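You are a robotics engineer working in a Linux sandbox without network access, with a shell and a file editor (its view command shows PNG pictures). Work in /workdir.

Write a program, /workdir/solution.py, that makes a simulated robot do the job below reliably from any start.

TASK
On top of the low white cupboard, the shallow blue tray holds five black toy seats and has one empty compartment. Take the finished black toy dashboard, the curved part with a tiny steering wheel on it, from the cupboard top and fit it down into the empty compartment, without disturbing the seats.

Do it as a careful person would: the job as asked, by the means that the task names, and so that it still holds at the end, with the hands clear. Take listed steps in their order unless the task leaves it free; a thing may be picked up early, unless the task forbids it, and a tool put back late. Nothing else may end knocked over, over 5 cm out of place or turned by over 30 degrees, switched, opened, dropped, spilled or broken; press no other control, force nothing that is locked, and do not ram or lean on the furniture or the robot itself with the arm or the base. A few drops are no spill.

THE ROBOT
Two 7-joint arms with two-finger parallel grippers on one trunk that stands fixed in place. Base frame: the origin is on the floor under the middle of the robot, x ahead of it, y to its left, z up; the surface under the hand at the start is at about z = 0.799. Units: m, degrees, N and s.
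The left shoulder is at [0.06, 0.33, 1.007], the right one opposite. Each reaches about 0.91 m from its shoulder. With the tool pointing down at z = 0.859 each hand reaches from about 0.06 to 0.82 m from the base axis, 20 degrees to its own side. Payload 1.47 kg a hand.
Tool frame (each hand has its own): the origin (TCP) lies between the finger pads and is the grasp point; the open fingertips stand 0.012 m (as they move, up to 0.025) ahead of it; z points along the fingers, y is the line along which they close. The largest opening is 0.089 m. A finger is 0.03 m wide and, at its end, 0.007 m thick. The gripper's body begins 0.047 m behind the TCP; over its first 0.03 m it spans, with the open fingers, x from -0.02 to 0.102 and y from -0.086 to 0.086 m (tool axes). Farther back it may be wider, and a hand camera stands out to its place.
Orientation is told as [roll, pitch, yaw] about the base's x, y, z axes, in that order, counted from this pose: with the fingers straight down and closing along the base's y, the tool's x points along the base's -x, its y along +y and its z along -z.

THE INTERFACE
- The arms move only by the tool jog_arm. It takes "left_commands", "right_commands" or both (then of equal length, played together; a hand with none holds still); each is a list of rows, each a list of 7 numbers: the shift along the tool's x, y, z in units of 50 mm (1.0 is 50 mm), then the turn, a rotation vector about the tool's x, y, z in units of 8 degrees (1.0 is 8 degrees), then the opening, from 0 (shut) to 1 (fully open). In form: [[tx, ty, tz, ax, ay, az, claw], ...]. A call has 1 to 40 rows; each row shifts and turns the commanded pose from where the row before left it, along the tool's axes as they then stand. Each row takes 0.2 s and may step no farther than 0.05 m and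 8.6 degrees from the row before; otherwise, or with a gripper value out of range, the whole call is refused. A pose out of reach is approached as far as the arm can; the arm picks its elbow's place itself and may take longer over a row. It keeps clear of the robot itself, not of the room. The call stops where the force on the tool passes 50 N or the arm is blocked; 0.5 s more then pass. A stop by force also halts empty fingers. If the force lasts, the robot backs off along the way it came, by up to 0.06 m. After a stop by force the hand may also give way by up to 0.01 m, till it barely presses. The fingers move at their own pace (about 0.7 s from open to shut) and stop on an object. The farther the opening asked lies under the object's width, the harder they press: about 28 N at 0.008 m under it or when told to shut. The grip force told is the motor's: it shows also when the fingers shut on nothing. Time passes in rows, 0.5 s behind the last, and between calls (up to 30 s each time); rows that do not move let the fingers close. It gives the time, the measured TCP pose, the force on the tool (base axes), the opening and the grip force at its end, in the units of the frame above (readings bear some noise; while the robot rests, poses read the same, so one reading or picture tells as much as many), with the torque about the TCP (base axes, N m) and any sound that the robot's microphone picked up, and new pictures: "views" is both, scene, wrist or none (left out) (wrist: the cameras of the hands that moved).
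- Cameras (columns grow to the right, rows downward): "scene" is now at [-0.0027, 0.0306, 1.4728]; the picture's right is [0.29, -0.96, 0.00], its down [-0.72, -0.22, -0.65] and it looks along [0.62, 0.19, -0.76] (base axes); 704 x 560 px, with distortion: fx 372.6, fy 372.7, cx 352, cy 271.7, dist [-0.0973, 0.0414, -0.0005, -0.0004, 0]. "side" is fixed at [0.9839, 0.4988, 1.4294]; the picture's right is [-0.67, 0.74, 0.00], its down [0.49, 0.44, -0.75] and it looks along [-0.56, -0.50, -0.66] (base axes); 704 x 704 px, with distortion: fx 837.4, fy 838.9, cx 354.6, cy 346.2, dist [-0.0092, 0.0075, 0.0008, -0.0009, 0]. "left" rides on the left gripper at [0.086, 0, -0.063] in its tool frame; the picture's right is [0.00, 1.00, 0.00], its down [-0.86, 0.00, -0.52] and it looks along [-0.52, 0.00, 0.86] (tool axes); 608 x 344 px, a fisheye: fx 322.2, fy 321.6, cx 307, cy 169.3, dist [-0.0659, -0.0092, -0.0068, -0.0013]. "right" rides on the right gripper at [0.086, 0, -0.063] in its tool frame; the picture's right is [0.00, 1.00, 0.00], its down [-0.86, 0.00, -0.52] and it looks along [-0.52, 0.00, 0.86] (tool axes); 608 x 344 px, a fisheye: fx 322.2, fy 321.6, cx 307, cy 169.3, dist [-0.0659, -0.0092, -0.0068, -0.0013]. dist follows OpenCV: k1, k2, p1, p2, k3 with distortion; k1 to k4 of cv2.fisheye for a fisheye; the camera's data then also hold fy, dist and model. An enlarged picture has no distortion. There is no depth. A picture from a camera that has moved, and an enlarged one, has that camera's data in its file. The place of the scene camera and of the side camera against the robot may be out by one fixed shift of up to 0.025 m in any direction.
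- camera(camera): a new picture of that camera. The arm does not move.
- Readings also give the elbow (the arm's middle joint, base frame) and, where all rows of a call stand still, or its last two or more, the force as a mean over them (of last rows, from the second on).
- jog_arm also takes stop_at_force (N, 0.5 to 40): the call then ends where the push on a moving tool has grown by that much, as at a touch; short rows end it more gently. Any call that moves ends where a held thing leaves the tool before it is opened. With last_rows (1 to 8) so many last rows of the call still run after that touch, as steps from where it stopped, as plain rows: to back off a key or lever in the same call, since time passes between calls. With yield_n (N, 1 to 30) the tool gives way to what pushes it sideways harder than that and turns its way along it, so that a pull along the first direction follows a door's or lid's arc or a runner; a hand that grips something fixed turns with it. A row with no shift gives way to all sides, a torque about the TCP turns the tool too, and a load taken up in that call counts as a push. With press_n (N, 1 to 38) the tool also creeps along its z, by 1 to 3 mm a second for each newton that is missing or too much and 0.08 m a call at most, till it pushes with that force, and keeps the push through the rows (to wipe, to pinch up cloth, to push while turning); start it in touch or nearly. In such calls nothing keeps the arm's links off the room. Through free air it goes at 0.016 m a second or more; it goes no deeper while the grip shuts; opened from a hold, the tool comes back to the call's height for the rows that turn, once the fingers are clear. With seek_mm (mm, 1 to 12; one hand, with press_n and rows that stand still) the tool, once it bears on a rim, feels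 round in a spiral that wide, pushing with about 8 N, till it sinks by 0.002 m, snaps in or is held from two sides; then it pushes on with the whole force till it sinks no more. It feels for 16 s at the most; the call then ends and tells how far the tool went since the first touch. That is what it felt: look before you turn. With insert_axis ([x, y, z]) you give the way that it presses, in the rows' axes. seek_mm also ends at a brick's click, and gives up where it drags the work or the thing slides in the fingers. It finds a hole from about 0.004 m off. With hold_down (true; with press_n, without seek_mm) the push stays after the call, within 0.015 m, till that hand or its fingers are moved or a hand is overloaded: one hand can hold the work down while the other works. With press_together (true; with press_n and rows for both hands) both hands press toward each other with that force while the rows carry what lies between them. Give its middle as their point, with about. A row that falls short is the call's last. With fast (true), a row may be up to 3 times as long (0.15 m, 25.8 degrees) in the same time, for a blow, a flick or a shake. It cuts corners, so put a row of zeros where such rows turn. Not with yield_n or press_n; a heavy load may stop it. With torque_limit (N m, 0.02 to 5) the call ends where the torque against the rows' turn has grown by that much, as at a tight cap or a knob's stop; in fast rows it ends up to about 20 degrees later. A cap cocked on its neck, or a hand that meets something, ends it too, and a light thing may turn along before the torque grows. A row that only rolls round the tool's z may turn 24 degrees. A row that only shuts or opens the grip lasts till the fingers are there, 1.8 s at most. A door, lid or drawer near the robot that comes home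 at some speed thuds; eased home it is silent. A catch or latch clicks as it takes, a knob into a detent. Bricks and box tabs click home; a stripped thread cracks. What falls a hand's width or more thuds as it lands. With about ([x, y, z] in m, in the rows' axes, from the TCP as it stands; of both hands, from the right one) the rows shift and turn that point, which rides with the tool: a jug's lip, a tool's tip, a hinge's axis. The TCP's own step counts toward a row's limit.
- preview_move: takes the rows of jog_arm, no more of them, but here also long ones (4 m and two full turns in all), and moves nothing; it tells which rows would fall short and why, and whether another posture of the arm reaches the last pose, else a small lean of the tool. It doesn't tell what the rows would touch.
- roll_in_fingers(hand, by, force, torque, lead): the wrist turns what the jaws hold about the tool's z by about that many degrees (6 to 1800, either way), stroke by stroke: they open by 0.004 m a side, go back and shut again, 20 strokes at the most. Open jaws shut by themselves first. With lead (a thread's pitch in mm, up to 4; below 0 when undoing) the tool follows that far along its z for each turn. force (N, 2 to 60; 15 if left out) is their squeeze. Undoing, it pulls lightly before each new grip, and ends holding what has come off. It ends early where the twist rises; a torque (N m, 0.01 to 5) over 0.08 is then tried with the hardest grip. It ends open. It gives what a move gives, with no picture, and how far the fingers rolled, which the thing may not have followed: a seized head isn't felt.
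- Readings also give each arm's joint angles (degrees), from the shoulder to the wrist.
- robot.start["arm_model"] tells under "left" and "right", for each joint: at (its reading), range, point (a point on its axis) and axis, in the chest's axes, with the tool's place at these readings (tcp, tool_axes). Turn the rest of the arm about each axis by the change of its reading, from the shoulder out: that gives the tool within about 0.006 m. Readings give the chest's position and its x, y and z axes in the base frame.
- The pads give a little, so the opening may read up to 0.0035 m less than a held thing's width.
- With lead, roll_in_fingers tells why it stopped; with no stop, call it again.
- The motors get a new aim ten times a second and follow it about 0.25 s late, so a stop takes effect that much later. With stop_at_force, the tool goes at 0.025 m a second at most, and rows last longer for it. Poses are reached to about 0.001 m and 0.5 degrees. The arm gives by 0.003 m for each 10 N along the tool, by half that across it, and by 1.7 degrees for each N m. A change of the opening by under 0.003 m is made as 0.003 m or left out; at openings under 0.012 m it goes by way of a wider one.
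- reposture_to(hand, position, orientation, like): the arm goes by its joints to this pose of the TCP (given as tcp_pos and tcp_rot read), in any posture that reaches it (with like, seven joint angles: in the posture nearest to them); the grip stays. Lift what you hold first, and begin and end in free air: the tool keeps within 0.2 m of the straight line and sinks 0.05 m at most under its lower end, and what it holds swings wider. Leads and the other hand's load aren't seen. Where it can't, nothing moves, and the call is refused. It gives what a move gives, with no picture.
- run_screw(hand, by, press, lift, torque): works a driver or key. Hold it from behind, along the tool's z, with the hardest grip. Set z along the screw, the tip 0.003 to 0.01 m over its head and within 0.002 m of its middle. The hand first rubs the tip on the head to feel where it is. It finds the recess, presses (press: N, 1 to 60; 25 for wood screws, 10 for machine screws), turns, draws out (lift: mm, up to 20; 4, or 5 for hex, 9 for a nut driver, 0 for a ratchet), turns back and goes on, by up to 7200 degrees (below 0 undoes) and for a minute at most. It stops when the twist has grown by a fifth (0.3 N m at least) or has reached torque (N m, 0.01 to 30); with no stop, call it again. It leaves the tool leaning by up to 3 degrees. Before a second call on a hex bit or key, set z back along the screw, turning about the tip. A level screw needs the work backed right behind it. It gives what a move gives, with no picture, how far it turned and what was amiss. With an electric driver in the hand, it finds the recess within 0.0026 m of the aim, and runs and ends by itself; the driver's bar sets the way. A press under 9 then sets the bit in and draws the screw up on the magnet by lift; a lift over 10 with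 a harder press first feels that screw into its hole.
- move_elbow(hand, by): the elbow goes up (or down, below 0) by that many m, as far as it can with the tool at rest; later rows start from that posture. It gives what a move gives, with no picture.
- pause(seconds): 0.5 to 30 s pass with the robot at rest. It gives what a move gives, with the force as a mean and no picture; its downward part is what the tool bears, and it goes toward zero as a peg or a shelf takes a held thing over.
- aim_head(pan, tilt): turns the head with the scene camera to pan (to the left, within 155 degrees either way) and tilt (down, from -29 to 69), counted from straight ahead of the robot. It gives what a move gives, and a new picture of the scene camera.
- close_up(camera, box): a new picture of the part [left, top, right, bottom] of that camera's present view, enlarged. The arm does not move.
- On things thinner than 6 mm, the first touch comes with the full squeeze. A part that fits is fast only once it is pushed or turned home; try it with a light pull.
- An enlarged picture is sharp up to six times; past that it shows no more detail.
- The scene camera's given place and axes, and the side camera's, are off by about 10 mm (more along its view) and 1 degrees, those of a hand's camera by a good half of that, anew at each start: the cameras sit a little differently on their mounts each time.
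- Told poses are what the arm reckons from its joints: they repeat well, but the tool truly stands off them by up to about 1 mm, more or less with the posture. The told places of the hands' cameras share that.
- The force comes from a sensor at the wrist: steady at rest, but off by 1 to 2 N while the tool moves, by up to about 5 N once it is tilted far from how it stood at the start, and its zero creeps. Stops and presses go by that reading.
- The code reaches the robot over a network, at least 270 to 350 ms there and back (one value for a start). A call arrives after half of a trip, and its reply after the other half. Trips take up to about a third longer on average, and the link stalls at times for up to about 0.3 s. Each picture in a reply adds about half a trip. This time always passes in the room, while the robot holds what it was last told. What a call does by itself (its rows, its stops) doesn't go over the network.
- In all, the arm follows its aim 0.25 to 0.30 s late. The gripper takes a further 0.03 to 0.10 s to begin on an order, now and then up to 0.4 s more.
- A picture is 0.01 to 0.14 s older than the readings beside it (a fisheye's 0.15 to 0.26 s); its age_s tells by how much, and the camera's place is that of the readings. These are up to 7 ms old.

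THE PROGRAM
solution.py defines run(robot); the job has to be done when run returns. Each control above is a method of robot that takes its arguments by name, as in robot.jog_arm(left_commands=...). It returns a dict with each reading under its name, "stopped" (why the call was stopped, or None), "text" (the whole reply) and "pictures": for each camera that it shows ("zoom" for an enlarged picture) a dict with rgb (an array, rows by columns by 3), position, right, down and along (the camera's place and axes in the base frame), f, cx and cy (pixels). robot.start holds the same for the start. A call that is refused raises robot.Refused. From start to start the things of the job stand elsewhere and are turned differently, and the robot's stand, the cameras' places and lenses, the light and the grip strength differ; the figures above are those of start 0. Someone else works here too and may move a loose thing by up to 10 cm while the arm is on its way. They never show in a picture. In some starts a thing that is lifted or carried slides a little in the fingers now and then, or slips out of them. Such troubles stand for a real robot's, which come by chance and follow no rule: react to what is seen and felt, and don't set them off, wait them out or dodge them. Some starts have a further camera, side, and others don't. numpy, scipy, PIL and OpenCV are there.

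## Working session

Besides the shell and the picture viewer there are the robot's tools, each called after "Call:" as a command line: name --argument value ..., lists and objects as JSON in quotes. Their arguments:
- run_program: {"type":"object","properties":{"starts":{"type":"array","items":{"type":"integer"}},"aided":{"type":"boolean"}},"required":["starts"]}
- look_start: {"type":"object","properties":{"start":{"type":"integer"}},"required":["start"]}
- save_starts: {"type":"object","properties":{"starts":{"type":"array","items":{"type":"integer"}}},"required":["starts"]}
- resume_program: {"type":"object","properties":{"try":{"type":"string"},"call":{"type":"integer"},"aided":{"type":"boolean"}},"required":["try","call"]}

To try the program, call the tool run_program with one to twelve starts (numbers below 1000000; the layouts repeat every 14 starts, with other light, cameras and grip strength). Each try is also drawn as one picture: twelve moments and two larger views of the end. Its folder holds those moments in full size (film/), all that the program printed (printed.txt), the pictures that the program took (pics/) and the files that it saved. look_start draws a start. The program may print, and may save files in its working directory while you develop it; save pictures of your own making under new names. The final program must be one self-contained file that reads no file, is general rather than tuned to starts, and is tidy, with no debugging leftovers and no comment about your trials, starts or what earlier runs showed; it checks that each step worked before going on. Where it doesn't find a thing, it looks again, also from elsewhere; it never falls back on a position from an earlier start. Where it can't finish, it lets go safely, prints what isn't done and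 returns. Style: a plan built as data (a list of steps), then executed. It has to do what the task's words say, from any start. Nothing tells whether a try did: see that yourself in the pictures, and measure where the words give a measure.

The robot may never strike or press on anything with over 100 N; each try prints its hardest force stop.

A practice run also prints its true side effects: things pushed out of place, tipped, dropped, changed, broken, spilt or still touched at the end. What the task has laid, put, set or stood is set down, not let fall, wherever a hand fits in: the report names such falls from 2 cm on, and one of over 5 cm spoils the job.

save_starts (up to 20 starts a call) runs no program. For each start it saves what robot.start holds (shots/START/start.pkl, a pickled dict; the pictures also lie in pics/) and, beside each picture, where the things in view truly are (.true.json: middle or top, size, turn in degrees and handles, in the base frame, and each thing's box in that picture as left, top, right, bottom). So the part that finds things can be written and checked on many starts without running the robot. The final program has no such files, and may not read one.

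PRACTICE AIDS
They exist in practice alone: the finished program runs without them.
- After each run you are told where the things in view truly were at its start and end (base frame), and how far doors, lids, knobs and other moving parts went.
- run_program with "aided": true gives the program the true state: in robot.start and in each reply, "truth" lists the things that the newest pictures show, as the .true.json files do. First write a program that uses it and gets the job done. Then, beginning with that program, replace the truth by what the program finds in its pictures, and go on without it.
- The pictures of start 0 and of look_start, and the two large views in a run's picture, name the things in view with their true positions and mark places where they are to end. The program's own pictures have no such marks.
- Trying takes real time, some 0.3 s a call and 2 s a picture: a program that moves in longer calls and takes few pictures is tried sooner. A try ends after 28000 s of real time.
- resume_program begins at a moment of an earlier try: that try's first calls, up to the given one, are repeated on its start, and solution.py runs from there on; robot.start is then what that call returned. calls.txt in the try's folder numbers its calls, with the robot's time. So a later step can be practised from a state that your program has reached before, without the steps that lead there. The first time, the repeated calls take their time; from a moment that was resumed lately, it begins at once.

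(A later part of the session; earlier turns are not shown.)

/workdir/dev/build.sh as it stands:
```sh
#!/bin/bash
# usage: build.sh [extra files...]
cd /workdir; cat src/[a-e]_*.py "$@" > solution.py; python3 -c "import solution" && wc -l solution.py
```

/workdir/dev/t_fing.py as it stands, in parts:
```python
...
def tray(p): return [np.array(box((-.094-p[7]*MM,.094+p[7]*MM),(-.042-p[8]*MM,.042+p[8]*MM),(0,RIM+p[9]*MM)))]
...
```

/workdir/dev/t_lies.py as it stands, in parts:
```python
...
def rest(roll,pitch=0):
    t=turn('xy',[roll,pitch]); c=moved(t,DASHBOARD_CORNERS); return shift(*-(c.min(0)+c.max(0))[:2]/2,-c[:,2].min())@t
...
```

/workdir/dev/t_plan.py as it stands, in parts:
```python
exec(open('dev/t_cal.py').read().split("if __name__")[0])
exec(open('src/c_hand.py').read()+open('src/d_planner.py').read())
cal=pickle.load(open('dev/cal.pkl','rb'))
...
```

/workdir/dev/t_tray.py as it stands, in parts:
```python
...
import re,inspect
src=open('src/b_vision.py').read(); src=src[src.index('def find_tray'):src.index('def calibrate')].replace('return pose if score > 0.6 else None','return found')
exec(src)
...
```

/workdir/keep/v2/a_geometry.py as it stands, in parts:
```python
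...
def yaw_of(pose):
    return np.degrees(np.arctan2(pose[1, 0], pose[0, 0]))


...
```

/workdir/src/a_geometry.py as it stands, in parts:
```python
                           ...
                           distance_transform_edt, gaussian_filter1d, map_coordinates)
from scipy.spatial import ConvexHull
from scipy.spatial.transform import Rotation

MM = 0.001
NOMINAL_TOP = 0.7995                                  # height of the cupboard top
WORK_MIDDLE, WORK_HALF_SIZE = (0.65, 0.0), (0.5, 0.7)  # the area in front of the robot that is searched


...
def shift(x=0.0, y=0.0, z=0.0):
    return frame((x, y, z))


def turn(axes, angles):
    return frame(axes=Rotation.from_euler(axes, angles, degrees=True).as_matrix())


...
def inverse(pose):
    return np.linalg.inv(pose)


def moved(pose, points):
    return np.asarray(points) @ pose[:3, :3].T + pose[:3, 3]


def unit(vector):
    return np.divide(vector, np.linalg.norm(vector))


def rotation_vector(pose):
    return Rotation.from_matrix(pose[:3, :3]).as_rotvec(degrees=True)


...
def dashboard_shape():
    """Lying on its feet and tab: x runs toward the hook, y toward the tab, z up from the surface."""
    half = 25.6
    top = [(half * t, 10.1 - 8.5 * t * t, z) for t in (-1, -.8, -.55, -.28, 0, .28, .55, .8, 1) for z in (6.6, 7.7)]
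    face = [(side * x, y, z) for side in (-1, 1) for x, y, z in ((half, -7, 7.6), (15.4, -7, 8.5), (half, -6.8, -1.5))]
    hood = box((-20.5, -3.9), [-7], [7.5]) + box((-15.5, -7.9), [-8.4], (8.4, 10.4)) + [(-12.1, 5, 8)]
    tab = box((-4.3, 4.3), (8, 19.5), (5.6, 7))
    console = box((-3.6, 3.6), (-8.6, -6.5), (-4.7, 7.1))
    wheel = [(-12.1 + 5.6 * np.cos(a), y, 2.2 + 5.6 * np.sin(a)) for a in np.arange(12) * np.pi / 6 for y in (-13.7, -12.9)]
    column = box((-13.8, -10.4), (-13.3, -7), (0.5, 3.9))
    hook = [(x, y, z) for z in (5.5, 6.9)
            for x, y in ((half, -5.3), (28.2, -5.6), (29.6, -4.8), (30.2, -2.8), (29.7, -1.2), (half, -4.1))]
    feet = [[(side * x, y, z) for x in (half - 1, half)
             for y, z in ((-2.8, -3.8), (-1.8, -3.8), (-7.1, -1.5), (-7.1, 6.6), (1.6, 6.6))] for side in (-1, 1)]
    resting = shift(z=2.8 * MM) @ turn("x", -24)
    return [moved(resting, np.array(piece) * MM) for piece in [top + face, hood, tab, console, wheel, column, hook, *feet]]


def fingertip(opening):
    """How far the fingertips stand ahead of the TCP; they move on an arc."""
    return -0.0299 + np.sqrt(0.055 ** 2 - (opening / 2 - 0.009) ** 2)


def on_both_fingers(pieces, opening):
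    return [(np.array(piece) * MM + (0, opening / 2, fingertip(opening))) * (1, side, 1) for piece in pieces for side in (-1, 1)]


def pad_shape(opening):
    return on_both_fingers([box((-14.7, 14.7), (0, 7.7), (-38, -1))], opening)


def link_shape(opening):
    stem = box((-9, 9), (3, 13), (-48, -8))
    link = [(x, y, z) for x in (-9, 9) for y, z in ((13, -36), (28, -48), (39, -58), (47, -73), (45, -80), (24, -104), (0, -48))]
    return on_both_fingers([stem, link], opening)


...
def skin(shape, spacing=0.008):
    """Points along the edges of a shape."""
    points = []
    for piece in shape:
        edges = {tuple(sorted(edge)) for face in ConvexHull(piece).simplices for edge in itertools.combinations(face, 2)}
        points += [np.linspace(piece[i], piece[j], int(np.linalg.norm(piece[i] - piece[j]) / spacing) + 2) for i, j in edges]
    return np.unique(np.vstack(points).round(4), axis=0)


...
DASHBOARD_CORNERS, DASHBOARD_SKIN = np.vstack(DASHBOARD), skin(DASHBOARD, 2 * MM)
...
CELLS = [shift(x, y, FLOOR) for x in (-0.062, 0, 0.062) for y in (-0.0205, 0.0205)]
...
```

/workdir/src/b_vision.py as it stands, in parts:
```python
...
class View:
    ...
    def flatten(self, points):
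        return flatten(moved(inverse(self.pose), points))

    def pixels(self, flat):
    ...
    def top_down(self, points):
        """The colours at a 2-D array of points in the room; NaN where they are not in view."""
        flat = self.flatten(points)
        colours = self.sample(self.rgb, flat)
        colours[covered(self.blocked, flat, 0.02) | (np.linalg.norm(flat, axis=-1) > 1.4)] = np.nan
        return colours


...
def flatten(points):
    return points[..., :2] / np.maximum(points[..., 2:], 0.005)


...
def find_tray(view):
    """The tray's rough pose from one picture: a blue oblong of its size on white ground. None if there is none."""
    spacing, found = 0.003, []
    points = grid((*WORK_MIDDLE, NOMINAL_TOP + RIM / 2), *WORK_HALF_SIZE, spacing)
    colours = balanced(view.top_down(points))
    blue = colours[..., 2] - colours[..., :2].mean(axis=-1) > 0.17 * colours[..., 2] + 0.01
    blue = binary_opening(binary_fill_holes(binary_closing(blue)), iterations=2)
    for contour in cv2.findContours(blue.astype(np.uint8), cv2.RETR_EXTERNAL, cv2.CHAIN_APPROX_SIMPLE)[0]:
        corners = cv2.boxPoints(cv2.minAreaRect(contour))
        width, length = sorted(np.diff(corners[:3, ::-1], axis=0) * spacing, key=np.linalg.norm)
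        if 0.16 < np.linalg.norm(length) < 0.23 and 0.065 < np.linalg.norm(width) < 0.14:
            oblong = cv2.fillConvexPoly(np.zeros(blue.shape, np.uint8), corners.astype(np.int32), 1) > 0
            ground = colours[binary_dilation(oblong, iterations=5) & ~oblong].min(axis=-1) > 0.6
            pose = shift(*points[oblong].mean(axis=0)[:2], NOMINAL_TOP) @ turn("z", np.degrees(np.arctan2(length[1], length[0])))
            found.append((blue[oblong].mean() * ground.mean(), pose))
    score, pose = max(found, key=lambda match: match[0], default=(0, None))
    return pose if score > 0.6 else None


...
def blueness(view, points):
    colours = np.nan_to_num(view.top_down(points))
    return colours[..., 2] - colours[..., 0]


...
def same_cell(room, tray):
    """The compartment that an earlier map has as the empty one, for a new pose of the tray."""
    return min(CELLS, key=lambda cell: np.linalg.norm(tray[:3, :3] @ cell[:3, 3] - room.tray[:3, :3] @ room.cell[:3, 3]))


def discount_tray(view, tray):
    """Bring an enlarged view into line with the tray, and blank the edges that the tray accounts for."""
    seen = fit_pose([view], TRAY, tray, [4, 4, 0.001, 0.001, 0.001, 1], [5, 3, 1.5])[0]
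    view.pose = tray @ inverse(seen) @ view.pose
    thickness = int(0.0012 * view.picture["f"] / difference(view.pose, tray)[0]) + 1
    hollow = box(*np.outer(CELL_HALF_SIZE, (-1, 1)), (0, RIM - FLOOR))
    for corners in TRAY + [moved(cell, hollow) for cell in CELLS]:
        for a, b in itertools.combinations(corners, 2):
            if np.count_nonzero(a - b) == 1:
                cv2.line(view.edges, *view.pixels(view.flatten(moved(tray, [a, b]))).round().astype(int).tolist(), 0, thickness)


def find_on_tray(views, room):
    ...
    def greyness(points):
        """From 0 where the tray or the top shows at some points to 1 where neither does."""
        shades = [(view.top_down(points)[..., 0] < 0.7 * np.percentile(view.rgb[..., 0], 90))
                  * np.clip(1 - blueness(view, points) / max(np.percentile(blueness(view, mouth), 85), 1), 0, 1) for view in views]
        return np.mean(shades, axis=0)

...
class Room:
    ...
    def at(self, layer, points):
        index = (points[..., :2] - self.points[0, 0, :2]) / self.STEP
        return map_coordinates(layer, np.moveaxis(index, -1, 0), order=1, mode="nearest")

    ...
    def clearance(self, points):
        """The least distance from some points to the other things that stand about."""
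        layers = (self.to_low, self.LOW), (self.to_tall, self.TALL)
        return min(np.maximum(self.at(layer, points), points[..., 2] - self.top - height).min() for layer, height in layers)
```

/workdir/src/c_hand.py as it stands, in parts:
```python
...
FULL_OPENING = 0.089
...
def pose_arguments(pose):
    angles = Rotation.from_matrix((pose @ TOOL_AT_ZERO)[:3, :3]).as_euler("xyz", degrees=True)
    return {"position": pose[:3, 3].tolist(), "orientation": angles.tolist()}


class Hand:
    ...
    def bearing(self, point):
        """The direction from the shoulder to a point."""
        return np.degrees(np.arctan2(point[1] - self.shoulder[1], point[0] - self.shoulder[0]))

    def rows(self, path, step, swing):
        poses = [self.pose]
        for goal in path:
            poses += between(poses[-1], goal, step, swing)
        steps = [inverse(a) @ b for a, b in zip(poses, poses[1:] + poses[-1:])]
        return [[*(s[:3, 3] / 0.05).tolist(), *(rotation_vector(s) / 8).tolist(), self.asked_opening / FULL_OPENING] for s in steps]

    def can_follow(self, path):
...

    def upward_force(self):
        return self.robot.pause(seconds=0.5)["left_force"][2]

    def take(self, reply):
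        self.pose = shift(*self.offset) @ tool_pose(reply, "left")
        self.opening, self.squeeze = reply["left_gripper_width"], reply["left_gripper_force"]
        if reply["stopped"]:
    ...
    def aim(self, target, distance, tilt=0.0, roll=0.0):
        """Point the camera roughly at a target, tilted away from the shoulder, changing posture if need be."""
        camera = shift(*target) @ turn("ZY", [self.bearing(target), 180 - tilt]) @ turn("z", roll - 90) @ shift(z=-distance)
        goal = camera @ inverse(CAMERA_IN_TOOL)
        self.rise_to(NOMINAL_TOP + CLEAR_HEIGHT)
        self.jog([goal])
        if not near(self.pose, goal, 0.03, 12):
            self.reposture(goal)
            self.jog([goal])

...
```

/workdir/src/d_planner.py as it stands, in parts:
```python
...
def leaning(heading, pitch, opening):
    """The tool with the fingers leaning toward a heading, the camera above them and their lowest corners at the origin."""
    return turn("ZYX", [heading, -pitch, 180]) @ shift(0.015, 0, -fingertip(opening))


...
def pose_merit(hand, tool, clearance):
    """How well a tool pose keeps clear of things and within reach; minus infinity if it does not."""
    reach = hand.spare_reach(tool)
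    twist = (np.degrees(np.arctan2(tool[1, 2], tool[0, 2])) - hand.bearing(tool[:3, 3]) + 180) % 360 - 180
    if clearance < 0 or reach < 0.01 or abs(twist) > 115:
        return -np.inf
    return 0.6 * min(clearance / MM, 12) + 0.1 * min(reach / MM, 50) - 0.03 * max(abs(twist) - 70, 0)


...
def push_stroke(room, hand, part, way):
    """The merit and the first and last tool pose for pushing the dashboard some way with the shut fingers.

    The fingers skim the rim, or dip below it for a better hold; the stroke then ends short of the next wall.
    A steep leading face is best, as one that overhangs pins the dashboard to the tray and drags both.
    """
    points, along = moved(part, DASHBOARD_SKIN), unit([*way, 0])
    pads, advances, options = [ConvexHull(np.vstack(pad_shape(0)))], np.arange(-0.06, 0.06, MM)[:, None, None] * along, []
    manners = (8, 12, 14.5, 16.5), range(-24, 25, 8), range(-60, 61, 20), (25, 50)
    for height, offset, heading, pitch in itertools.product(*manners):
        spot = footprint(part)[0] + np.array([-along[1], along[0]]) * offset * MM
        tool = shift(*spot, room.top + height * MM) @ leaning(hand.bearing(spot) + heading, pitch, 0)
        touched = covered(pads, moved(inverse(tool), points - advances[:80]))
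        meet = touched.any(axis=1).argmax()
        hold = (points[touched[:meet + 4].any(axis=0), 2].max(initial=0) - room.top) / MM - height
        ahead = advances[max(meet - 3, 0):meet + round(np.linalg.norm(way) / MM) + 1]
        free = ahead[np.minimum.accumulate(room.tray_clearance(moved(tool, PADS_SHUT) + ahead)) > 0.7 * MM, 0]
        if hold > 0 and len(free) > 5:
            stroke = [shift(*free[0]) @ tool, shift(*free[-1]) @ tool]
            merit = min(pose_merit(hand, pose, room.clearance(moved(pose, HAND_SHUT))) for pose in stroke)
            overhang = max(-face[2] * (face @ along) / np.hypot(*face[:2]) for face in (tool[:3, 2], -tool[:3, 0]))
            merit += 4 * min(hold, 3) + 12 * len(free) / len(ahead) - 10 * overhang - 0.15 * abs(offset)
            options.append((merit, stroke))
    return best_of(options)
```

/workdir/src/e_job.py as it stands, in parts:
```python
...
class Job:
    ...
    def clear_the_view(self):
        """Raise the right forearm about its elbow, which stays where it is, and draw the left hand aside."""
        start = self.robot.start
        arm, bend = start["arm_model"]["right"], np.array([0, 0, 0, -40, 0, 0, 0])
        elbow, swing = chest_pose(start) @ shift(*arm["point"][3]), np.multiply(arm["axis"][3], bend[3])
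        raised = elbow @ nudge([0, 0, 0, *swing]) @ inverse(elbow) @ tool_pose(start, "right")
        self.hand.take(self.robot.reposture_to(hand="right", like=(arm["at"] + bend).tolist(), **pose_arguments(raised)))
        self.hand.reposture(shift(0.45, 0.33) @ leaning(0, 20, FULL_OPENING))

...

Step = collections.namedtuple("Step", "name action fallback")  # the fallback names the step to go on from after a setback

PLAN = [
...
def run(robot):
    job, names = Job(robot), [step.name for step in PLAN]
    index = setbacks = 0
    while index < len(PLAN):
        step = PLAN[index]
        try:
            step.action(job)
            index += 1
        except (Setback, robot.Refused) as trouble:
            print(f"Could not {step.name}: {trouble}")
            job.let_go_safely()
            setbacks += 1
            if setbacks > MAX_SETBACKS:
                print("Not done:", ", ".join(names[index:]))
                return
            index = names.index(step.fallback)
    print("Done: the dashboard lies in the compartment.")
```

```bash
cd /workdir; python3 - <<'E'
def sub(p, pairs):
    s=open(p).read()
    for a,b in pairs:
        assert s.count(a)==1,(p,a)
        s=s.replace(a,b)
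    open(p,'w').write(s)
sub('src/a_geometry.py',[
('from scipy.spatial import ConvexHull\n','from scipy.spatial import ConvexHull, QhullError\n'),
('''NOMINAL_TOP = 0.7995                                  # height of the cupboard top
WORK_MIDDLE, WORK_HALF_SIZE = (0.65, 0.0), (0.5, 0.7)  # the area in front of the robot that is searched
''','''NOMINAL_TOP = 0.7995                                   # height of the cupboard top
WORK_MIDDLE, WORK_HALF_SIZE = (0.65, 0.0), (0.5, 0.7)  # the area in front of the robot that is searched
'''),
('''    wheel = [(-12.1 + 5.6 * np.cos(a), y, 2.2 + 5.6 * np.sin(a)) for a in np.arange(12) * np.pi / 6 for y in (-13.7, -12.9)]
''','''    wheel = [(-12.1 + 5.6 * np.cos(angle), y, 2.2 + 5.6 * np.sin(angle))
             for angle in np.arange(12) * np.pi / 6 for y in (-13.7, -12.9)]
'''),
('''    return [moved(resting, np.array(piece) * MM) for piece in [top + face, hood, tab, console, wheel, column, hook, *feet]]
''','''    pieces = [top + face, hood, tab, console, wheel, column, hook, *feet]
    return [moved(resting, np.array(piece) * MM) for piece in pieces]
'''),
('''    return [(np.array(piece) * MM + (0, opening / 2, fingertip(opening))) * (1, side, 1) for piece in pieces for side in (-1, 1)]
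''','''    """The shape of both fingers, from pieces given in mm from the inner edge of one fingertip."""
    tip = (0, opening / 2, fingertip(opening))
    return [(np.array(piece) * MM + tip) * (1, side, 1) for piece in pieces for side in (-1, 1)]
'''),
('''    link = [(x, y, z) for x in (-9, 9) for y, z in ((13, -36), (28, -48), (39, -58), (47, -73), (45, -80), (24, -104), (0, -48))]
''','''    profile = (13, -36), (28, -48), (39, -58), (47, -73), (45, -80), (24, -104), (0, -48)
    link = [(x, y, z) for x in (-9, 9) for y, z in profile]
'''),
('''        edges = {tuple(sorted(edge)) for face in ConvexHull(piece).simplices for edge in itertools.combinations(face, 2)}
        points += [np.linspace(piece[i], piece[j], int(np.linalg.norm(piece[i] - piece[j]) / spacing) + 2) for i, j in edges]
''','''        faces = ConvexHull(piece).simplices
        for i, j in {tuple(sorted(edge)) for face in faces for edge in itertools.combinations(face, 2)}:
            points.append(np.linspace(piece[i], piece[j], int(np.linalg.norm(piece[i] - piece[j]) / spacing) + 2))
'''),
])
sub('src/b_vision.py',[
('''            pose = shift(*points[oblong].mean(axis=0)[:2], NOMINAL_TOP) @ turn("z", np.degrees(np.arctan2(length[1], length[0])))
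''','''            pose = shift(*points[oblong].mean(axis=0)[:2], NOMINAL_TOP) @ turn("z", yaw_of(length))
'''),
('''    return min(CELLS, key=lambda cell: np.linalg.norm(tray[:3, :3] @ cell[:3, 3] - room.tray[:3, :3] @ room.cell[:3, 3]))
''','''    from_middle = room.tray[:3, :3] @ room.cell[:3, 3]
    return min(CELLS, key=lambda cell: np.linalg.norm(tray[:3, :3] @ cell[:3, 3] - from_middle))
'''),
('''                cv2.line(view.edges, *view.pixels(view.flatten(moved(tray, [a, b]))).round().astype(int).tolist(), 0, thickness)
''','''                ends = view.pixels(view.flatten(moved(tray, [a, b])))
                cv2.line(view.edges, *ends.round().astype(int).tolist(), 0, thickness)
'''),
('''        shades = [(view.top_down(points)[..., 0] < 0.7 * np.percentile(view.rgb[..., 0], 90))
                  * np.clip(1 - blueness(view, points) / max(np.percentile(blueness(view, mouth), 85), 1), 0, 1) for view in views]
''','''        shades = []
        for view in views:
            white, blue = np.percentile(view.rgb[..., 0], 90), max(np.percentile(blueness(view, mouth), 85), 1)
            dark = view.top_down(points)[..., 0] < 0.7 * white
            shades.append(dark * np.clip(1 - blueness(view, points) / blue, 0, 1))
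'''),
('''        layers = (self.to_low, self.LOW), (self.to_tall, self.TALL)
        return min(np.maximum(self.at(layer, points), points[..., 2] - self.top - height).min() for layer, height in layers)
''','''        return min(np.maximum(self.at(layer, points), points[..., 2] - self.top - height).min()
                   for layer, height in ((self.to_low, self.LOW), (self.to_tall, self.TALL)))
'''),
])
sub('src/a_geometry.py',[
('''def rotation_vector(pose):
''','''def yaw_of(direction):
    return np.degrees(np.arctan2(direction[1], direction[0]))


def rotation_vector(pose):
''')])
sub('src/c_hand.py',[
('''        return np.degrees(np.arctan2(point[1] - self.shoulder[1], point[0] - self.shoulder[0]))
''','''        return yaw_of(point[:2] - self.shoulder[:2])
'''),
('''    def rows(self, path, step, swing):
        poses = [self.pose]
''','''    def rows(self, path, step, swing):
        """The commands that lead through some poses, with a last one that lets the arm come to rest."""
        poses, claw = [self.pose], self.asked_opening / FULL_OPENING
'''),
('''        steps = [inverse(a) @ b for a, b in zip(poses, poses[1:] + poses[-1:])]
        return [[*(s[:3, 3] / 0.05).tolist(), *(rotation_vector(s) / 8).tolist(), self.asked_opening / FULL_OPENING] for s in steps]
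''','''        hops = [inverse(a) @ b for a, b in zip(poses, poses[1:] + poses[-1:])]
        return [np.r_[hop[:3, 3] / 0.05, rotation_vector(hop) / 8, claw].tolist() for hop in hops]
'''),
('''        camera = shift(*target) @ turn("ZY", [self.bearing(target), 180 - tilt]) @ turn("z", roll - 90) @ shift(z=-distance)
''','''        camera = shift(*target) @ turn("ZYZ", [self.bearing(target), 180 - tilt, roll - 90]) @ shift(z=-distance)
'''),
('''    def upward_force(self):
        return self.robot.pause(seconds=0.5)["left_force"][2]

    def take(self, reply):
''','''    def upward_force(self):
        return self.robot.pause(seconds=0.5)["left_force"][2]

    def take(self, reply):
        """Note the readings of a reply, and check that its move was not stopped."""
'''),
])
sub('src/d_planner.py',[
('''    """The tool with the fingers leaning toward a heading, the camera above them and their lowest corners at the origin."""
''','''    """The tool with the fingers leaning toward a heading, the camera above and their lowest corners at the origin."""
'''),
('''    twist = (np.degrees(np.arctan2(tool[1, 2], tool[0, 2])) - hand.bearing(tool[:3, 3]) + 180) % 360 - 180
''','''    twist = (yaw_of(tool[:3, 2]) - hand.bearing(tool[:3, 3]) + 180) % 360 - 180
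'''),
('''    points, along = moved(part, DASHBOARD_SKIN), unit([*way, 0])
    pads, advances, options = [ConvexHull(np.vstack(pad_shape(0)))], np.arange(-0.06, 0.06, MM)[:, None, None] * along, []
''','''    points, along, options = moved(part, DASHBOARD_SKIN), unit([*way, 0]), []
    pads, advances = [ConvexHull(np.vstack(pad_shape(0)))], np.arange(-0.06, 0.06, MM)[:, None, None] * along
'''),
])
sub('src/e_job.py',[
('''        self.hand.take(self.robot.reposture_to(hand="right", like=(arm["at"] + bend).tolist(), **pose_arguments(raised)))
''','''        posture = (arm["at"] + bend).tolist()
        self.hand.take(self.robot.reposture_to(hand="right", like=posture, **pose_arguments(raised)))
'''),
('''Step = collections.namedtuple("Step", "name action fallback")  # the fallback names the step to go on from after a setback
''','''# The fallback names the step to go on from after a setback.
Step = collections.namedtuple("Step", "name action fallback")
'''),
('''        except (Setback, robot.Refused) as trouble:
''','''        except (Setback, robot.Refused, ValueError, QhullError) as trouble:  # the last two: unusable pictures
'''),
])
E
dev/build.sh; awk 'length>120{print FILENAME":"FNR": "length}' solution.py
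python3 - <<'E'
import ast,re,importlib.util,sys,numpy as np,glob
src=open('/workdir/solution.py').read(); t=ast.parse(src)
names=[]
for n in ast.walk(t):
    if isinstance(n,(ast.FunctionDef,ast.ClassDef)): names.append(n.name)
    if isinstance(n,(ast.Import,ast.ImportFrom)): names+= [(a.asname or a.name) for a in n.names]
    if isinstance(n,ast.Name) and isinstance(n.ctx,ast.Store): names.append(n.id)
    if isinstance(n,ast.Attribute) and isinstance(n.ctx,ast.Store): names.append(n.attr)
    if isinstance(n,ast.arg): names.append(n.arg)
print('used once:',[n for n in set(names) if len(re.findall(r'\b'+n+r'\b',src))<2])
# unused locals per function
for f in ast.walk(t):
    if isinstance(f,ast.FunctionDef):
        st={n.id for n in ast.walk(f) if isinstance(n,ast.Name) and isinstance(n.ctx,ast.Store)}|{a.arg for a in f.args.args}
        ld={n.id for n in ast.walk(f) if isinstance(n,ast.Name) and isinstance(n.ctx,ast.Load)}
        if st-ld-{'_','self'}: print(f.name,st-ld)
old={}; exec(''.join(open(p).read() for p in sorted(glob.glob('/workdir/keep/v6/[a-e]_*.py'))),old)
sys.path.insert(0,'/workdir'); import solution as S
for k in ('DASHBOARD_CORNERS','DASHBOARD_SKIN','HAND_AT_PICK','HAND_AT_PLACE','HAND_SHUT','PADS_SHUT'): print(k,np.allclose(old[k],getattr(S,k)))
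print(np.allclose(S.turn("ZY",[20,160])@S.turn("z",-20),S.turn("ZYZ",[20,160,-20])), np.allclose(S.turn("ZY",[20,180])@S.turn("z",-90),S.turn("ZYZ",[20,180,-90])))
import scipy; print(scipy.__version__)
E
```

```text
1186 solution.py
used once: []
DASHBOARD_CORNERS True
DASHBOARD_SKIN True
HAND_AT_PICK True
HAND_AT_PLACE True
HAND_SHUT True
PADS_SHUT True
True True
1.16.1
```

```bash
cd /workdir; dev/build.sh dev/hook.py
```

```text
1264 solution.py
```

Call:
run_program --starts '[44,57,59,66,113,140,141,142,143,144,145,146]'

```text
start 44: the program ran to its end; ended at 125 s after 57 calls; force stops 0; side effects: none; picture: runs/036_start44/film.png
truly, at the start (base frame, m): finished toy dashboard middle [0.533, 0.043, 0.804], turned -55.0 degrees; front right cell of the blue packing tray top [0.689, -0.037, 0.802], turned -90.0 degrees; parts bin middle [0.69, -0.2, 0.862], turned -93.0 degrees; yellow weighing dish middle [0.6, 0.285, 0.81], turned -86.0 degrees; toy rear seat middle [0.69, 0.029, 0.809], turned -90.0 degrees; toy rear seat middle [0.731, -0.033, 0.809], turned -90.0 degrees; blue packing tray middle [0.71, 0.025, 0.808], turned -90.0 degrees
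truly, at the end (base frame, m): finished toy dashboard middle [0.691, -0.038, 0.806], turned -90.0 degrees; front right cell of the blue packing tray top [0.689, -0.037, 0.802], turned -90.0 degrees; toy rear seat middle [0.69, 0.029, 0.809], turned -90.0 degrees; toy rear seat middle [0.69, 0.091, 0.809], turned -90.0 degrees; blue packing tray middle [0.71, 0.025, 0.808], turned -90.0 degrees; toy rear seat middle [0.731, 0.029, 0.809], turned -90.0 degrees; toy rear seat middle [0.731, 0.091, 0.809], turned -90.0 degrees; toy rear seat middle [0.731, -0.033, 0.809], turned -90.0 degrees; yellow weighing dish middle [0.6, 0.285, 0.81], turned -86.0 degrees; parts bin middle [0.69, -0.2, 0.862], turned -93.0 degrees
truly, parts that move: right supply cupboard door turns from 0 (shut) to 108 (open) degrees: 0 at the start, 0 to 0 on the way, 0 at the end; left supply cupboard door turns from 0 (shut) to 108 (open) degrees: 0 at the start, 0 to 0 on the way, 0 at the end
Done: the dashboard lies in the compartment.

start 57: the program ran to its end; ended at 121 s after 56 calls; force stops 0; side effects: none; picture: runs/036_start57/film.png
truly, at the start (base frame, m): finished toy dashboard middle [0.59, -0.034, 0.804], turned 4.0 degrees; front right cell of the blue packing tray top [0.739, -0.067, 0.802], turned -90.0 degrees; parts bin middle [0.74, -0.2, 0.862], turned -93.0 degrees; yellow weighing dish middle [0.65, 0.255, 0.81], turned -86.0 degrees
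truly, at the end (base frame, m): finished toy dashboard middle [0.738, -0.063, 0.806], turned 73.0 degrees; front right cell of the blue packing tray top [0.739, -0.067, 0.802], turned -90.0 degrees; toy rear seat middle [0.74, 0.061, 0.809], turned -90.0 degrees; toy rear seat middle [0.74, -0.001, 0.809], turned -90.0 degrees; blue packing tray middle [0.76, -0.005, 0.808], turned -90.0 degrees; toy rear seat middle [0.781, 0.061, 0.809], turned -90.0 degrees; toy rear seat middle [0.781, -0.001, 0.809], turned -90.0 degrees; toy rear seat middle [0.781, -0.063, 0.809], turned -90.0 degrees; yellow weighing dish middle [0.65, 0.255, 0.81], turned -86.0 degrees; parts bin middle [0.74, -0.2, 0.862], turned -93.0 degrees
truly, parts that move: right supply cupboard door turns from 0 (shut) to 108 (open) degrees: 0 at the start, 0 to 0 on the way, 0 at the end
Done: the dashboard lies in the compartment.

start 59: the program ran to its end; ended at 121 s after 56 calls; force stops 0; side effects: none; picture: runs/036_start59/film.png
truly, at the start (base frame, m): finished toy dashboard middle [0.574, 0.229, 0.804], turned 111.0 degrees; front right cell of the blue packing tray top [0.739, -0.01, 0.802], turned -90.0 degrees; yellow weighing dish middle [0.65, 0.312, 0.81], turned -86.0 degrees; parts bin middle [0.74, -0.25, 0.862], turned -93.0 degrees; toy rear seat middle [0.74, 0.056, 0.809], turned -90.0 degrees; toy rear seat middle [0.781, -0.006, 0.809], turned -90.0 degrees; blue packing tray middle [0.76, 0.052, 0.808], turned -90.0 degrees; toy rear seat middle [0.781, 0.056, 0.809], turned -90.0 degrees; toy rear seat middle [0.74, 0.118, 0.809], turned -90.0 degrees
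truly, at the end (base frame, m): finished toy dashboard middle [0.74, -0.01, 0.806], turned 91.0 degrees; front right cell of the blue packing tray top [0.739, -0.01, 0.802], turned -90.0 degrees; toy rear seat middle [0.74, 0.056, 0.809], turned -90.0 degrees; toy rear seat middle [0.74, 0.118, 0.809], turned -90.0 degrees; blue packing tray middle [0.76, 0.052, 0.808], turned -90.0 degrees; toy rear seat middle [0.781, 0.056, 0.809], turned -90.0 degrees; toy rear seat middle [0.781, 0.118, 0.809], turned -90.0 degrees; toy rear seat middle [0.781, -0.006, 0.809], turned -90.0 degrees; yellow weighing dish middle [0.65, 0.312, 0.81], turned -86.0 degrees; tape dispenser middle [0.84, 0.27, 0.836], turned -80.0 degrees; parts bin middle [0.74, -0.25, 0.862], turned -93.0 degrees
truly, parts that move: left supply cupboard door turns from 0 (shut) to 108 (open) degrees: 0 at the start, 0 to 0 on the way, 0 at the end
Done: the dashboard lies in the compartment.

start 66: the program ran to its end; ended at 128 s after 60 calls; force stops 0; side effects: none; picture: runs/036_start66/film.png
truly, at the start (base frame, m): finished toy dashboard middle [0.58, 0.162, 0.804], turned -64.0 degrees; front right cell of the blue packing tray top [0.829, -0.002, 0.802], turned -90.0 degrees; yellow weighing dish middle [0.74, 0.32, 0.81], turned -86.0 degrees; parts bin middle [0.74, -0.2, 0.862], turned -93.0 degrees
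truly, at the end (base frame, m): finished toy dashboard middle [0.829, -0.004, 0.806], turned -105.0 degrees; front right cell of the blue packing tray top [0.829, -0.002, 0.802], turned -90.0 degrees; toy rear seat middle [0.83, 0.064, 0.809], turned -90.0 degrees; toy rear seat middle [0.83, 0.126, 0.809], turned -90.0 degrees; blue packing tray middle [0.85, 0.06, 0.808], turned -90.0 degrees; toy rear seat middle [0.871, 0.064, 0.809], turned -90.0 degrees; toy rear seat middle [0.871, 0.126, 0.809], turned -90.0 degrees; yellow weighing dish middle [0.74, 0.32, 0.81], turned -86.0 degrees; toy rear seat middle [0.871, 0.002, 0.809], turned -90.0 degrees; parts bin middle [0.74, -0.2, 0.862], turned -93.0 degrees; tape dispenser middle [0.84, 0.32, 0.836], turned -80.0 degrees
truly, parts that move: left supply cupboard door turns from 0 (shut) to 108 (open) degrees: 0 at the start, 0 to 0 on the way, 0 at the end
Done: the dashboard lies in the compartment.

start 113: the program ran to its end; ended at 123 s after 56 calls; force stops 0; side effects: none; picture: runs/036_start113/film.png
truly, at the start (base frame, m): finished toy dashboard middle [0.59, -0.034, 0.804], turned 4.0 degrees; front right cell of the blue packing tray top [0.739, -0.067, 0.802], turned -90.0 degrees; yellow weighing dish middle [0.65, 0.255, 0.81], turned -86.0 degrees; parts bin middle [0.74, -0.2, 0.862], turned -93.0 degrees; toy rear seat middle [0.74, 0.061, 0.809], turned -90.0 degrees; toy rear seat middle [0.74, -0.001, 0.809], turned -90.0 degrees; toy rear seat middle [0.781, 0.061, 0.809], turned -90.0 degrees; blue packing tray middle [0.76, -0.005, 0.808], turned -90.0 degrees; toy rear seat middle [0.781, -0.063, 0.809], turned -90.0 degrees; toy rear seat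 middle [0.781, -0.001, 0.809], turned -90.0 degrees
truly, at the end (base frame, m): finished toy dashboard middle [0.738, -0.065, 0.806], turned 72.0 degrees; front right cell of the blue packing tray top [0.739, -0.067, 0.802], turned -90.0 degrees; toy rear seat middle [0.74, 0.061, 0.809], turned -90.0 degrees; toy rear seat middle [0.74, -0.001, 0.809], turned -90.0 degrees; blue packing tray middle [0.76, -0.005, 0.808], turned -90.0 degrees; toy rear seat middle [0.781, 0.061, 0.809], turned -90.0 degrees; toy rear seat middle [0.781, -0.001, 0.809], turned -90.0 degrees; toy rear seat middle [0.781, -0.063, 0.809], turned -90.0 degrees; yellow weighing dish middle [0.65, 0.255, 0.81], turned -86.0 degrees; parts bin middle [0.74, -0.2, 0.862], turned -93.0 degrees
truly, parts that move: right supply cupboard door turns from 0 (shut) to 108 (open) degrees: 0 at the start, 0 to 0 on the way, 0 at the end
Done: the dashboard lies in the compartment.

start 140: the program ran to its end; ended at 124 s after 56 calls; force stops 0; side effects: none; picture: runs/036_start140/film.png
truly, at the start (base frame, m): finished toy dashboard middle [0.665, 0.235, 0.804], turned 151.0 degrees; front right cell of the blue packing tray top [0.74, -0.002, 0.802], turned -90.0 degrees; parts bin middle [0.69, -0.2, 0.862], turned -93.0 degrees; toy rear seat middle [0.741, 0.064, 0.809], turned -90.0 degrees; toy rear seat middle [0.782, 0.002, 0.809], turned -90.0 degrees; blue packing tray middle [0.761, 0.06, 0.808], turned -90.0 degrees; lot card middle [0.51, 0.66, 0.761], turned -94.0 degrees; toy rear seat middle [0.741, 0.126, 0.809], turned -90.0 degrees; toy rear seat middle [0.782, 0.064, 0.809], turned -90.0 degrees; toy rear seat middle [0.782, 0.126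, 0.809], turned -90.0 degrees
truly, at the end (base frame, m): finished toy dashboard middle [0.739, -0.003, 0.806], turned 90.0 degrees; front right cell of the blue packing tray top [0.74, -0.002, 0.802], turned -90.0 degrees; toy rear seat middle [0.741, 0.064, 0.809], turned -90.0 degrees; toy rear seat middle [0.741, 0.126, 0.809], turned -90.0 degrees; blue packing tray middle [0.761, 0.06, 0.808], turned -90.0 degrees; toy rear seat middle [0.782, 0.064, 0.809], turned -90.0 degrees; toy rear seat middle [0.782, 0.126, 0.809], turned -90.0 degrees; toy rear seat middle [0.782, 0.002, 0.809], turned -90.0 degrees; yellow weighing dish middle [0.651, 0.32, 0.81], turned -86.0 degrees; parts bin middle [0.69, -0.2, 0.862], turned -93.0 degrees; tape dispenser middle [0.79, 0.32, 0.836], turned -80.0 degrees
truly, parts that move: left supply cupboard door turns from 0 (shut) to 108 (open) degrees: 0 at the start, 0 to 0 on the way, 0 at the end
Done: the dashboard lies in the compartment.

start 141: the program ran to its end; ended at 118 s after 56 calls; force stops 0; side effects: none; picture: runs/036_start141/film.png
truly, at the start (base frame, m): finished toy dashboard middle [0.59, -0.034, 0.804], turned 4.0 degrees; front right cell of the blue packing tray top [0.739, -0.067, 0.802], turned -90.0 degrees; yellow weighing dish middle [0.65, 0.255, 0.81], turned -86.0 degrees; toy rear seat middle [0.74, 0.061, 0.809], turned -90.0 degrees; parts bin middle [0.74, -0.2, 0.862], turned -93.0 degrees; toy rear seat middle [0.74, -0.001, 0.809], turned -90.0 degrees; toy rear seat middle [0.781, 0.061, 0.809], turned -90.0 degrees; blue packing tray middle [0.76, -0.005, 0.808], turned -90.0 degrees; toy rear seat middle [0.781, -0.001, 0.809], turned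 -90.0 degrees
truly, at the end (base frame, m): finished toy dashboard middle [0.738, -0.064, 0.806], turned 73.0 degrees; front right cell of the blue packing tray top [0.739, -0.067, 0.802], turned -90.0 degrees; toy rear seat middle [0.74, 0.061, 0.809], turned -90.0 degrees; toy rear seat middle [0.74, -0.001, 0.809], turned -90.0 degrees; blue packing tray middle [0.76, -0.005, 0.808], turned -90.0 degrees; toy rear seat middle [0.781, 0.061, 0.809], turned -90.0 degrees; toy rear seat middle [0.781, -0.001, 0.809], turned -90.0 degrees; toy rear seat middle [0.781, -0.063, 0.809], turned -90.0 degrees; yellow weighing dish middle [0.65, 0.255, 0.81], turned -86.0 degrees; parts bin middle [0.74, -0.2, 0.862], turned -93.0 degrees
truly, parts that move: right supply cupboard door turns from 0 (shut) to 108 (open) degrees: 0 at the start, 0 to 0 on the way, 0 at the end
Done: the dashboard lies in the compartment.

start 142: the program ran to its end; ended at 120 s after 56 calls; force stops 0; side effects: none; picture: runs/036_start142/film.png
truly, at the start (base frame, m): finished toy dashboard middle [0.533, 0.043, 0.804], turned -55.0 degrees; front right cell of the blue packing tray top [0.689, -0.037, 0.802], turned -90.0 degrees; yellow weighing dish middle [0.6, 0.285, 0.81], turned -86.0 degrees; parts bin middle [0.69, -0.2, 0.862], turned -93.0 degrees; toy rear seat middle [0.69, 0.091, 0.809], turned -90.0 degrees; toy rear seat middle [0.69, 0.029, 0.809], turned -90.0 degrees; toy rear seat middle [0.731, 0.091, 0.809], turned -90.0 degrees; toy rear seat middle [0.731, -0.033, 0.809], turned -90.0 degrees; blue packing tray middle [0.71, 0.025, 0.808], turned -90.0 degrees; toy rear seat middle [0.731, 0.029, 0.809], turned -90.0 degrees
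truly, at the end (base frame, m): finished toy dashboard middle [0.689, -0.039, 0.806], turned -104.0 degrees; front right cell of the blue packing tray top [0.689, -0.037, 0.802], turned -90.0 degrees; toy rear seat middle [0.69, 0.029, 0.809], turned -90.0 degrees; toy rear seat middle [0.69, 0.091, 0.809], turned -90.0 degrees; blue packing tray middle [0.71, 0.025, 0.808], turned -90.0 degrees; toy rear seat middle [0.731, 0.029, 0.809], turned -90.0 degrees; toy rear seat middle [0.731, 0.091, 0.809], turned -90.0 degrees; toy rear seat middle [0.731, -0.033, 0.809], turned -90.0 degrees; yellow weighing dish middle [0.6, 0.285, 0.81], turned -86.0 degrees; parts bin middle [0.69, -0.2, 0.862], turned -93.0 degrees
truly, parts that move: right supply cupboard door turns from 0 (shut) to 108 (open) degrees: 0 at the start, 0 to 0 on the way, 0 at the end; left supply cupboard door turns from 0 (shut) to 108 (open) degrees: 0 at the start, 0 to 0 on the way, 0 at the end
Done: the dashboard lies in the compartment.

start 143: the program ran to its end; ended at 124 s after 56 calls; force stops 0; side effects: none; picture: runs/036_start143/film.png
truly, at the start (base frame, m): finished toy dashboard middle [0.574, 0.229, 0.804], turned 111.0 degrees; front right cell of the blue packing tray top [0.739, -0.01, 0.802], turned -90.0 degrees; yellow weighing dish middle [0.65, 0.312, 0.81], turned -86.0 degrees; toy rear seat middle [0.74, 0.118, 0.809], turned -90.0 degrees; toy rear seat middle [0.781, 0.118, 0.809], turned -90.0 degrees; tape dispenser middle [0.84, 0.27, 0.836], turned -80.0 degrees; toy rear seat middle [0.74, 0.056, 0.809], turned -90.0 degrees; blue packing tray middle [0.76, 0.052, 0.808], turned -90.0 degrees; toy rear seat middle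 [0.781, 0.056, 0.809], turned -90.0 degrees; lot card middle [0.56, 0.61, 0.761], turned -94.0 degrees; toy rear seat middle [0.781, -0.006, 0.809], turned -90.0 degrees
truly, at the end (base frame, m): finished toy dashboard middle [0.74, -0.01, 0.806], turned 91.0 degrees; front right cell of the blue packing tray top [0.739, -0.01, 0.802], turned -90.0 degrees; toy rear seat middle [0.74, 0.056, 0.809], turned -90.0 degrees; toy rear seat middle [0.74, 0.118, 0.809], turned -90.0 degrees; blue packing tray middle [0.76, 0.052, 0.808], turned -90.0 degrees; toy rear seat middle [0.781, 0.056, 0.809], turned -90.0 degrees; toy rear seat middle [0.781, 0.118, 0.809], turned -90.0 degrees; toy rear seat middle [0.781, -0.006, 0.809], turned -90.0 degrees; yellow weighing dish middle [0.65, 0.312, 0.81], turned -86.0 degrees; tape dispenser middle [0.84, 0.27, 0.836], turned -80.0 degrees; parts bin middle [0.74, -0.25, 0.862], turned -93.0 degrees
truly, parts that move: left supply cupboard door turns from 0 (shut) to 108 (open) degrees: 0 at the start, 0 to 0 on the way, 0 at the end
Done: the dashboard lies in the compartment.

start 144: the program ran to its end; ended at 123 s after 57 calls; force stops 0; side effects: none; picture: runs/036_start144/film.png
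truly, at the start (base frame, m): finished toy dashboard middle [0.584, 0.19, 0.804], turned 52.0 degrees; front right cell of the blue packing tray top [0.689, 0.064, 0.802], turned -90.0 degrees; yellow weighing dish middle [0.6, 0.386, 0.81], turned -86.0 degrees; parts bin middle [0.69, -0.2, 0.862], turned -93.0 degrees; toy rear seat middle [0.69, 0.192, 0.809], turned -90.0 degrees; toy rear seat middle [0.69, 0.13, 0.809], turned -90.0 degrees; blue packing tray middle [0.71, 0.126, 0.808], turned -90.0 degrees; toy rear seat middle [0.731, 0.192, 0.809], turned -90.0 degrees
truly, at the end (base frame, m): finished toy dashboard middle [0.689, 0.064, 0.806], turned 90.0 degrees; front right cell of the blue packing tray top [0.689, 0.064, 0.802], turned -90.0 degrees; toy rear seat middle [0.69, 0.13, 0.809], turned -90.0 degrees; toy rear seat middle [0.69, 0.192, 0.809], turned -90.0 degrees; blue packing tray middle [0.71, 0.126, 0.808], turned -90.0 degrees; toy rear seat middle [0.731, 0.13, 0.809], turned -90.0 degrees; toy rear seat middle [0.731, 0.192, 0.809], turned -90.0 degrees; toy rear seat middle [0.731, 0.068, 0.809], turned -90.0 degrees; yellow weighing dish middle [0.6, 0.386, 0.81], turned -86.0 degrees; tape dispenser middle [0.79, 0.32, 0.836], turned -80.0 degrees; parts bin middle [0.69, -0.2, 0.862], turned -93.0 degrees
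truly, parts that move: left supply cupboard door turns from 0 (shut) to 108 (open) degrees: 0 at the start, 0 to 0 on the way, 0 at the end
Done: the dashboard lies in the compartment.

start 145: the program ran to its end; ended at 120 s after 56 calls; force stops 0; side effects: none; picture: runs/036_start145/film.png
truly, at the start (base frame, m): finished toy dashboard middle [0.54, 0.052, 0.804], turned -167.0 degrees; front right cell of the blue packing tray top [0.689, -0.042, 0.802], turned -90.0 degrees; yellow weighing dish middle [0.6, 0.28, 0.81], turned -86.0 degrees; parts bin middle [0.69, -0.2, 0.862], turned -93.0 degrees; toy rear seat middle [0.69, 0.086, 0.809], turned -90.0 degrees; toy rear seat middle [0.69, 0.024, 0.809], turned -90.0 degrees; toy rear seat middle [0.731, 0.086, 0.809], turned -90.0 degrees; toy rear seat middle [0.731, -0.038, 0.809], turned -90.0 degrees; blue packing tray middle [0.71, 0.02, 0.808], turned -90.0 degrees; toy rear seat middle [0.731, 0.024, 0.809], turned -90.0 degrees
truly, at the end (base frame, m): finished toy dashboard middle [0.689, -0.044, 0.806], turned -106.0 degrees; front right cell of the blue packing tray top [0.689, -0.042, 0.802], turned -90.0 degrees; toy rear seat middle [0.69, 0.024, 0.809], turned -90.0 degrees; toy rear seat middle [0.69, 0.086, 0.809], turned -90.0 degrees; blue packing tray middle [0.71, 0.02, 0.808], turned -90.0 degrees; toy rear seat middle [0.731, 0.024, 0.809], turned -90.0 degrees; toy rear seat middle [0.731, 0.086, 0.809], turned -90.0 degrees; toy rear seat middle [0.731, -0.038, 0.809], turned -90.0 degrees; yellow weighing dish middle [0.6, 0.28, 0.81], turned -86.0 degrees; parts bin middle [0.69, -0.2, 0.862], turned -93.0 degrees
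truly, parts that move: left supply cupboard door turns from 0 (shut) to 108 (open) degrees: 0 at the start, 0 to 0 on the way, 0 at the end; right supply cupboard door turns from 0 (shut) to 108 (open) degrees: 0 at the start, 0 to 0 on the way, 0 at the end
Done: the dashboard lies in the compartment.

start 146: the program ran to its end; ended at 122 s after 56 calls; force stops 0; side effects: none; picture: runs/036_start146/film.png
truly, at the start (base frame, m): finished toy dashboard middle [0.606, 0.187, 0.804], turned 129.0 degrees; front right cell of the blue packing tray top [0.757, -0.002, 0.802], turned -90.0 degrees; yellow weighing dish middle [0.668, 0.32, 0.81], turned -86.0 degrees; parts bin middle [0.69, -0.2, 0.862], turned -93.0 degrees
truly, at the end (base frame, m): finished toy dashboard middle [0.757, -0.001, 0.806], turned 90.0 degrees; front right cell of the blue packing tray top [0.757, -0.002, 0.802], turned -90.0 degrees; toy rear seat middle [0.758, 0.064, 0.809], turned -90.0 degrees; toy rear seat middle [0.758, 0.126, 0.809], turned -90.0 degrees; blue packing tray middle [0.778, 0.06, 0.808], turned -90.0 degrees; toy rear seat middle [0.799, 0.064, 0.809], turned -90.0 degrees; toy rear seat middle [0.799, 0.126, 0.809], turned -90.0 degrees; toy rear seat middle [0.799, 0.002, 0.809], turned -90.0 degrees; yellow weighing dish middle [0.668, 0.32, 0.81], turned -86.0 degrees; parts bin middle [0.69, -0.2, 0.862], turned -93.0 degrees; tape dispenser middle [0.79, 0.32, 0.836], turned -80.0 degrees
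truly, parts that move: left supply cupboard door turns from 0 (shut) to 108 (open) degrees: 0 at the start, 0 to 0 on the way, 0 at the end
Done: the dashboard lies in the compartment.
```

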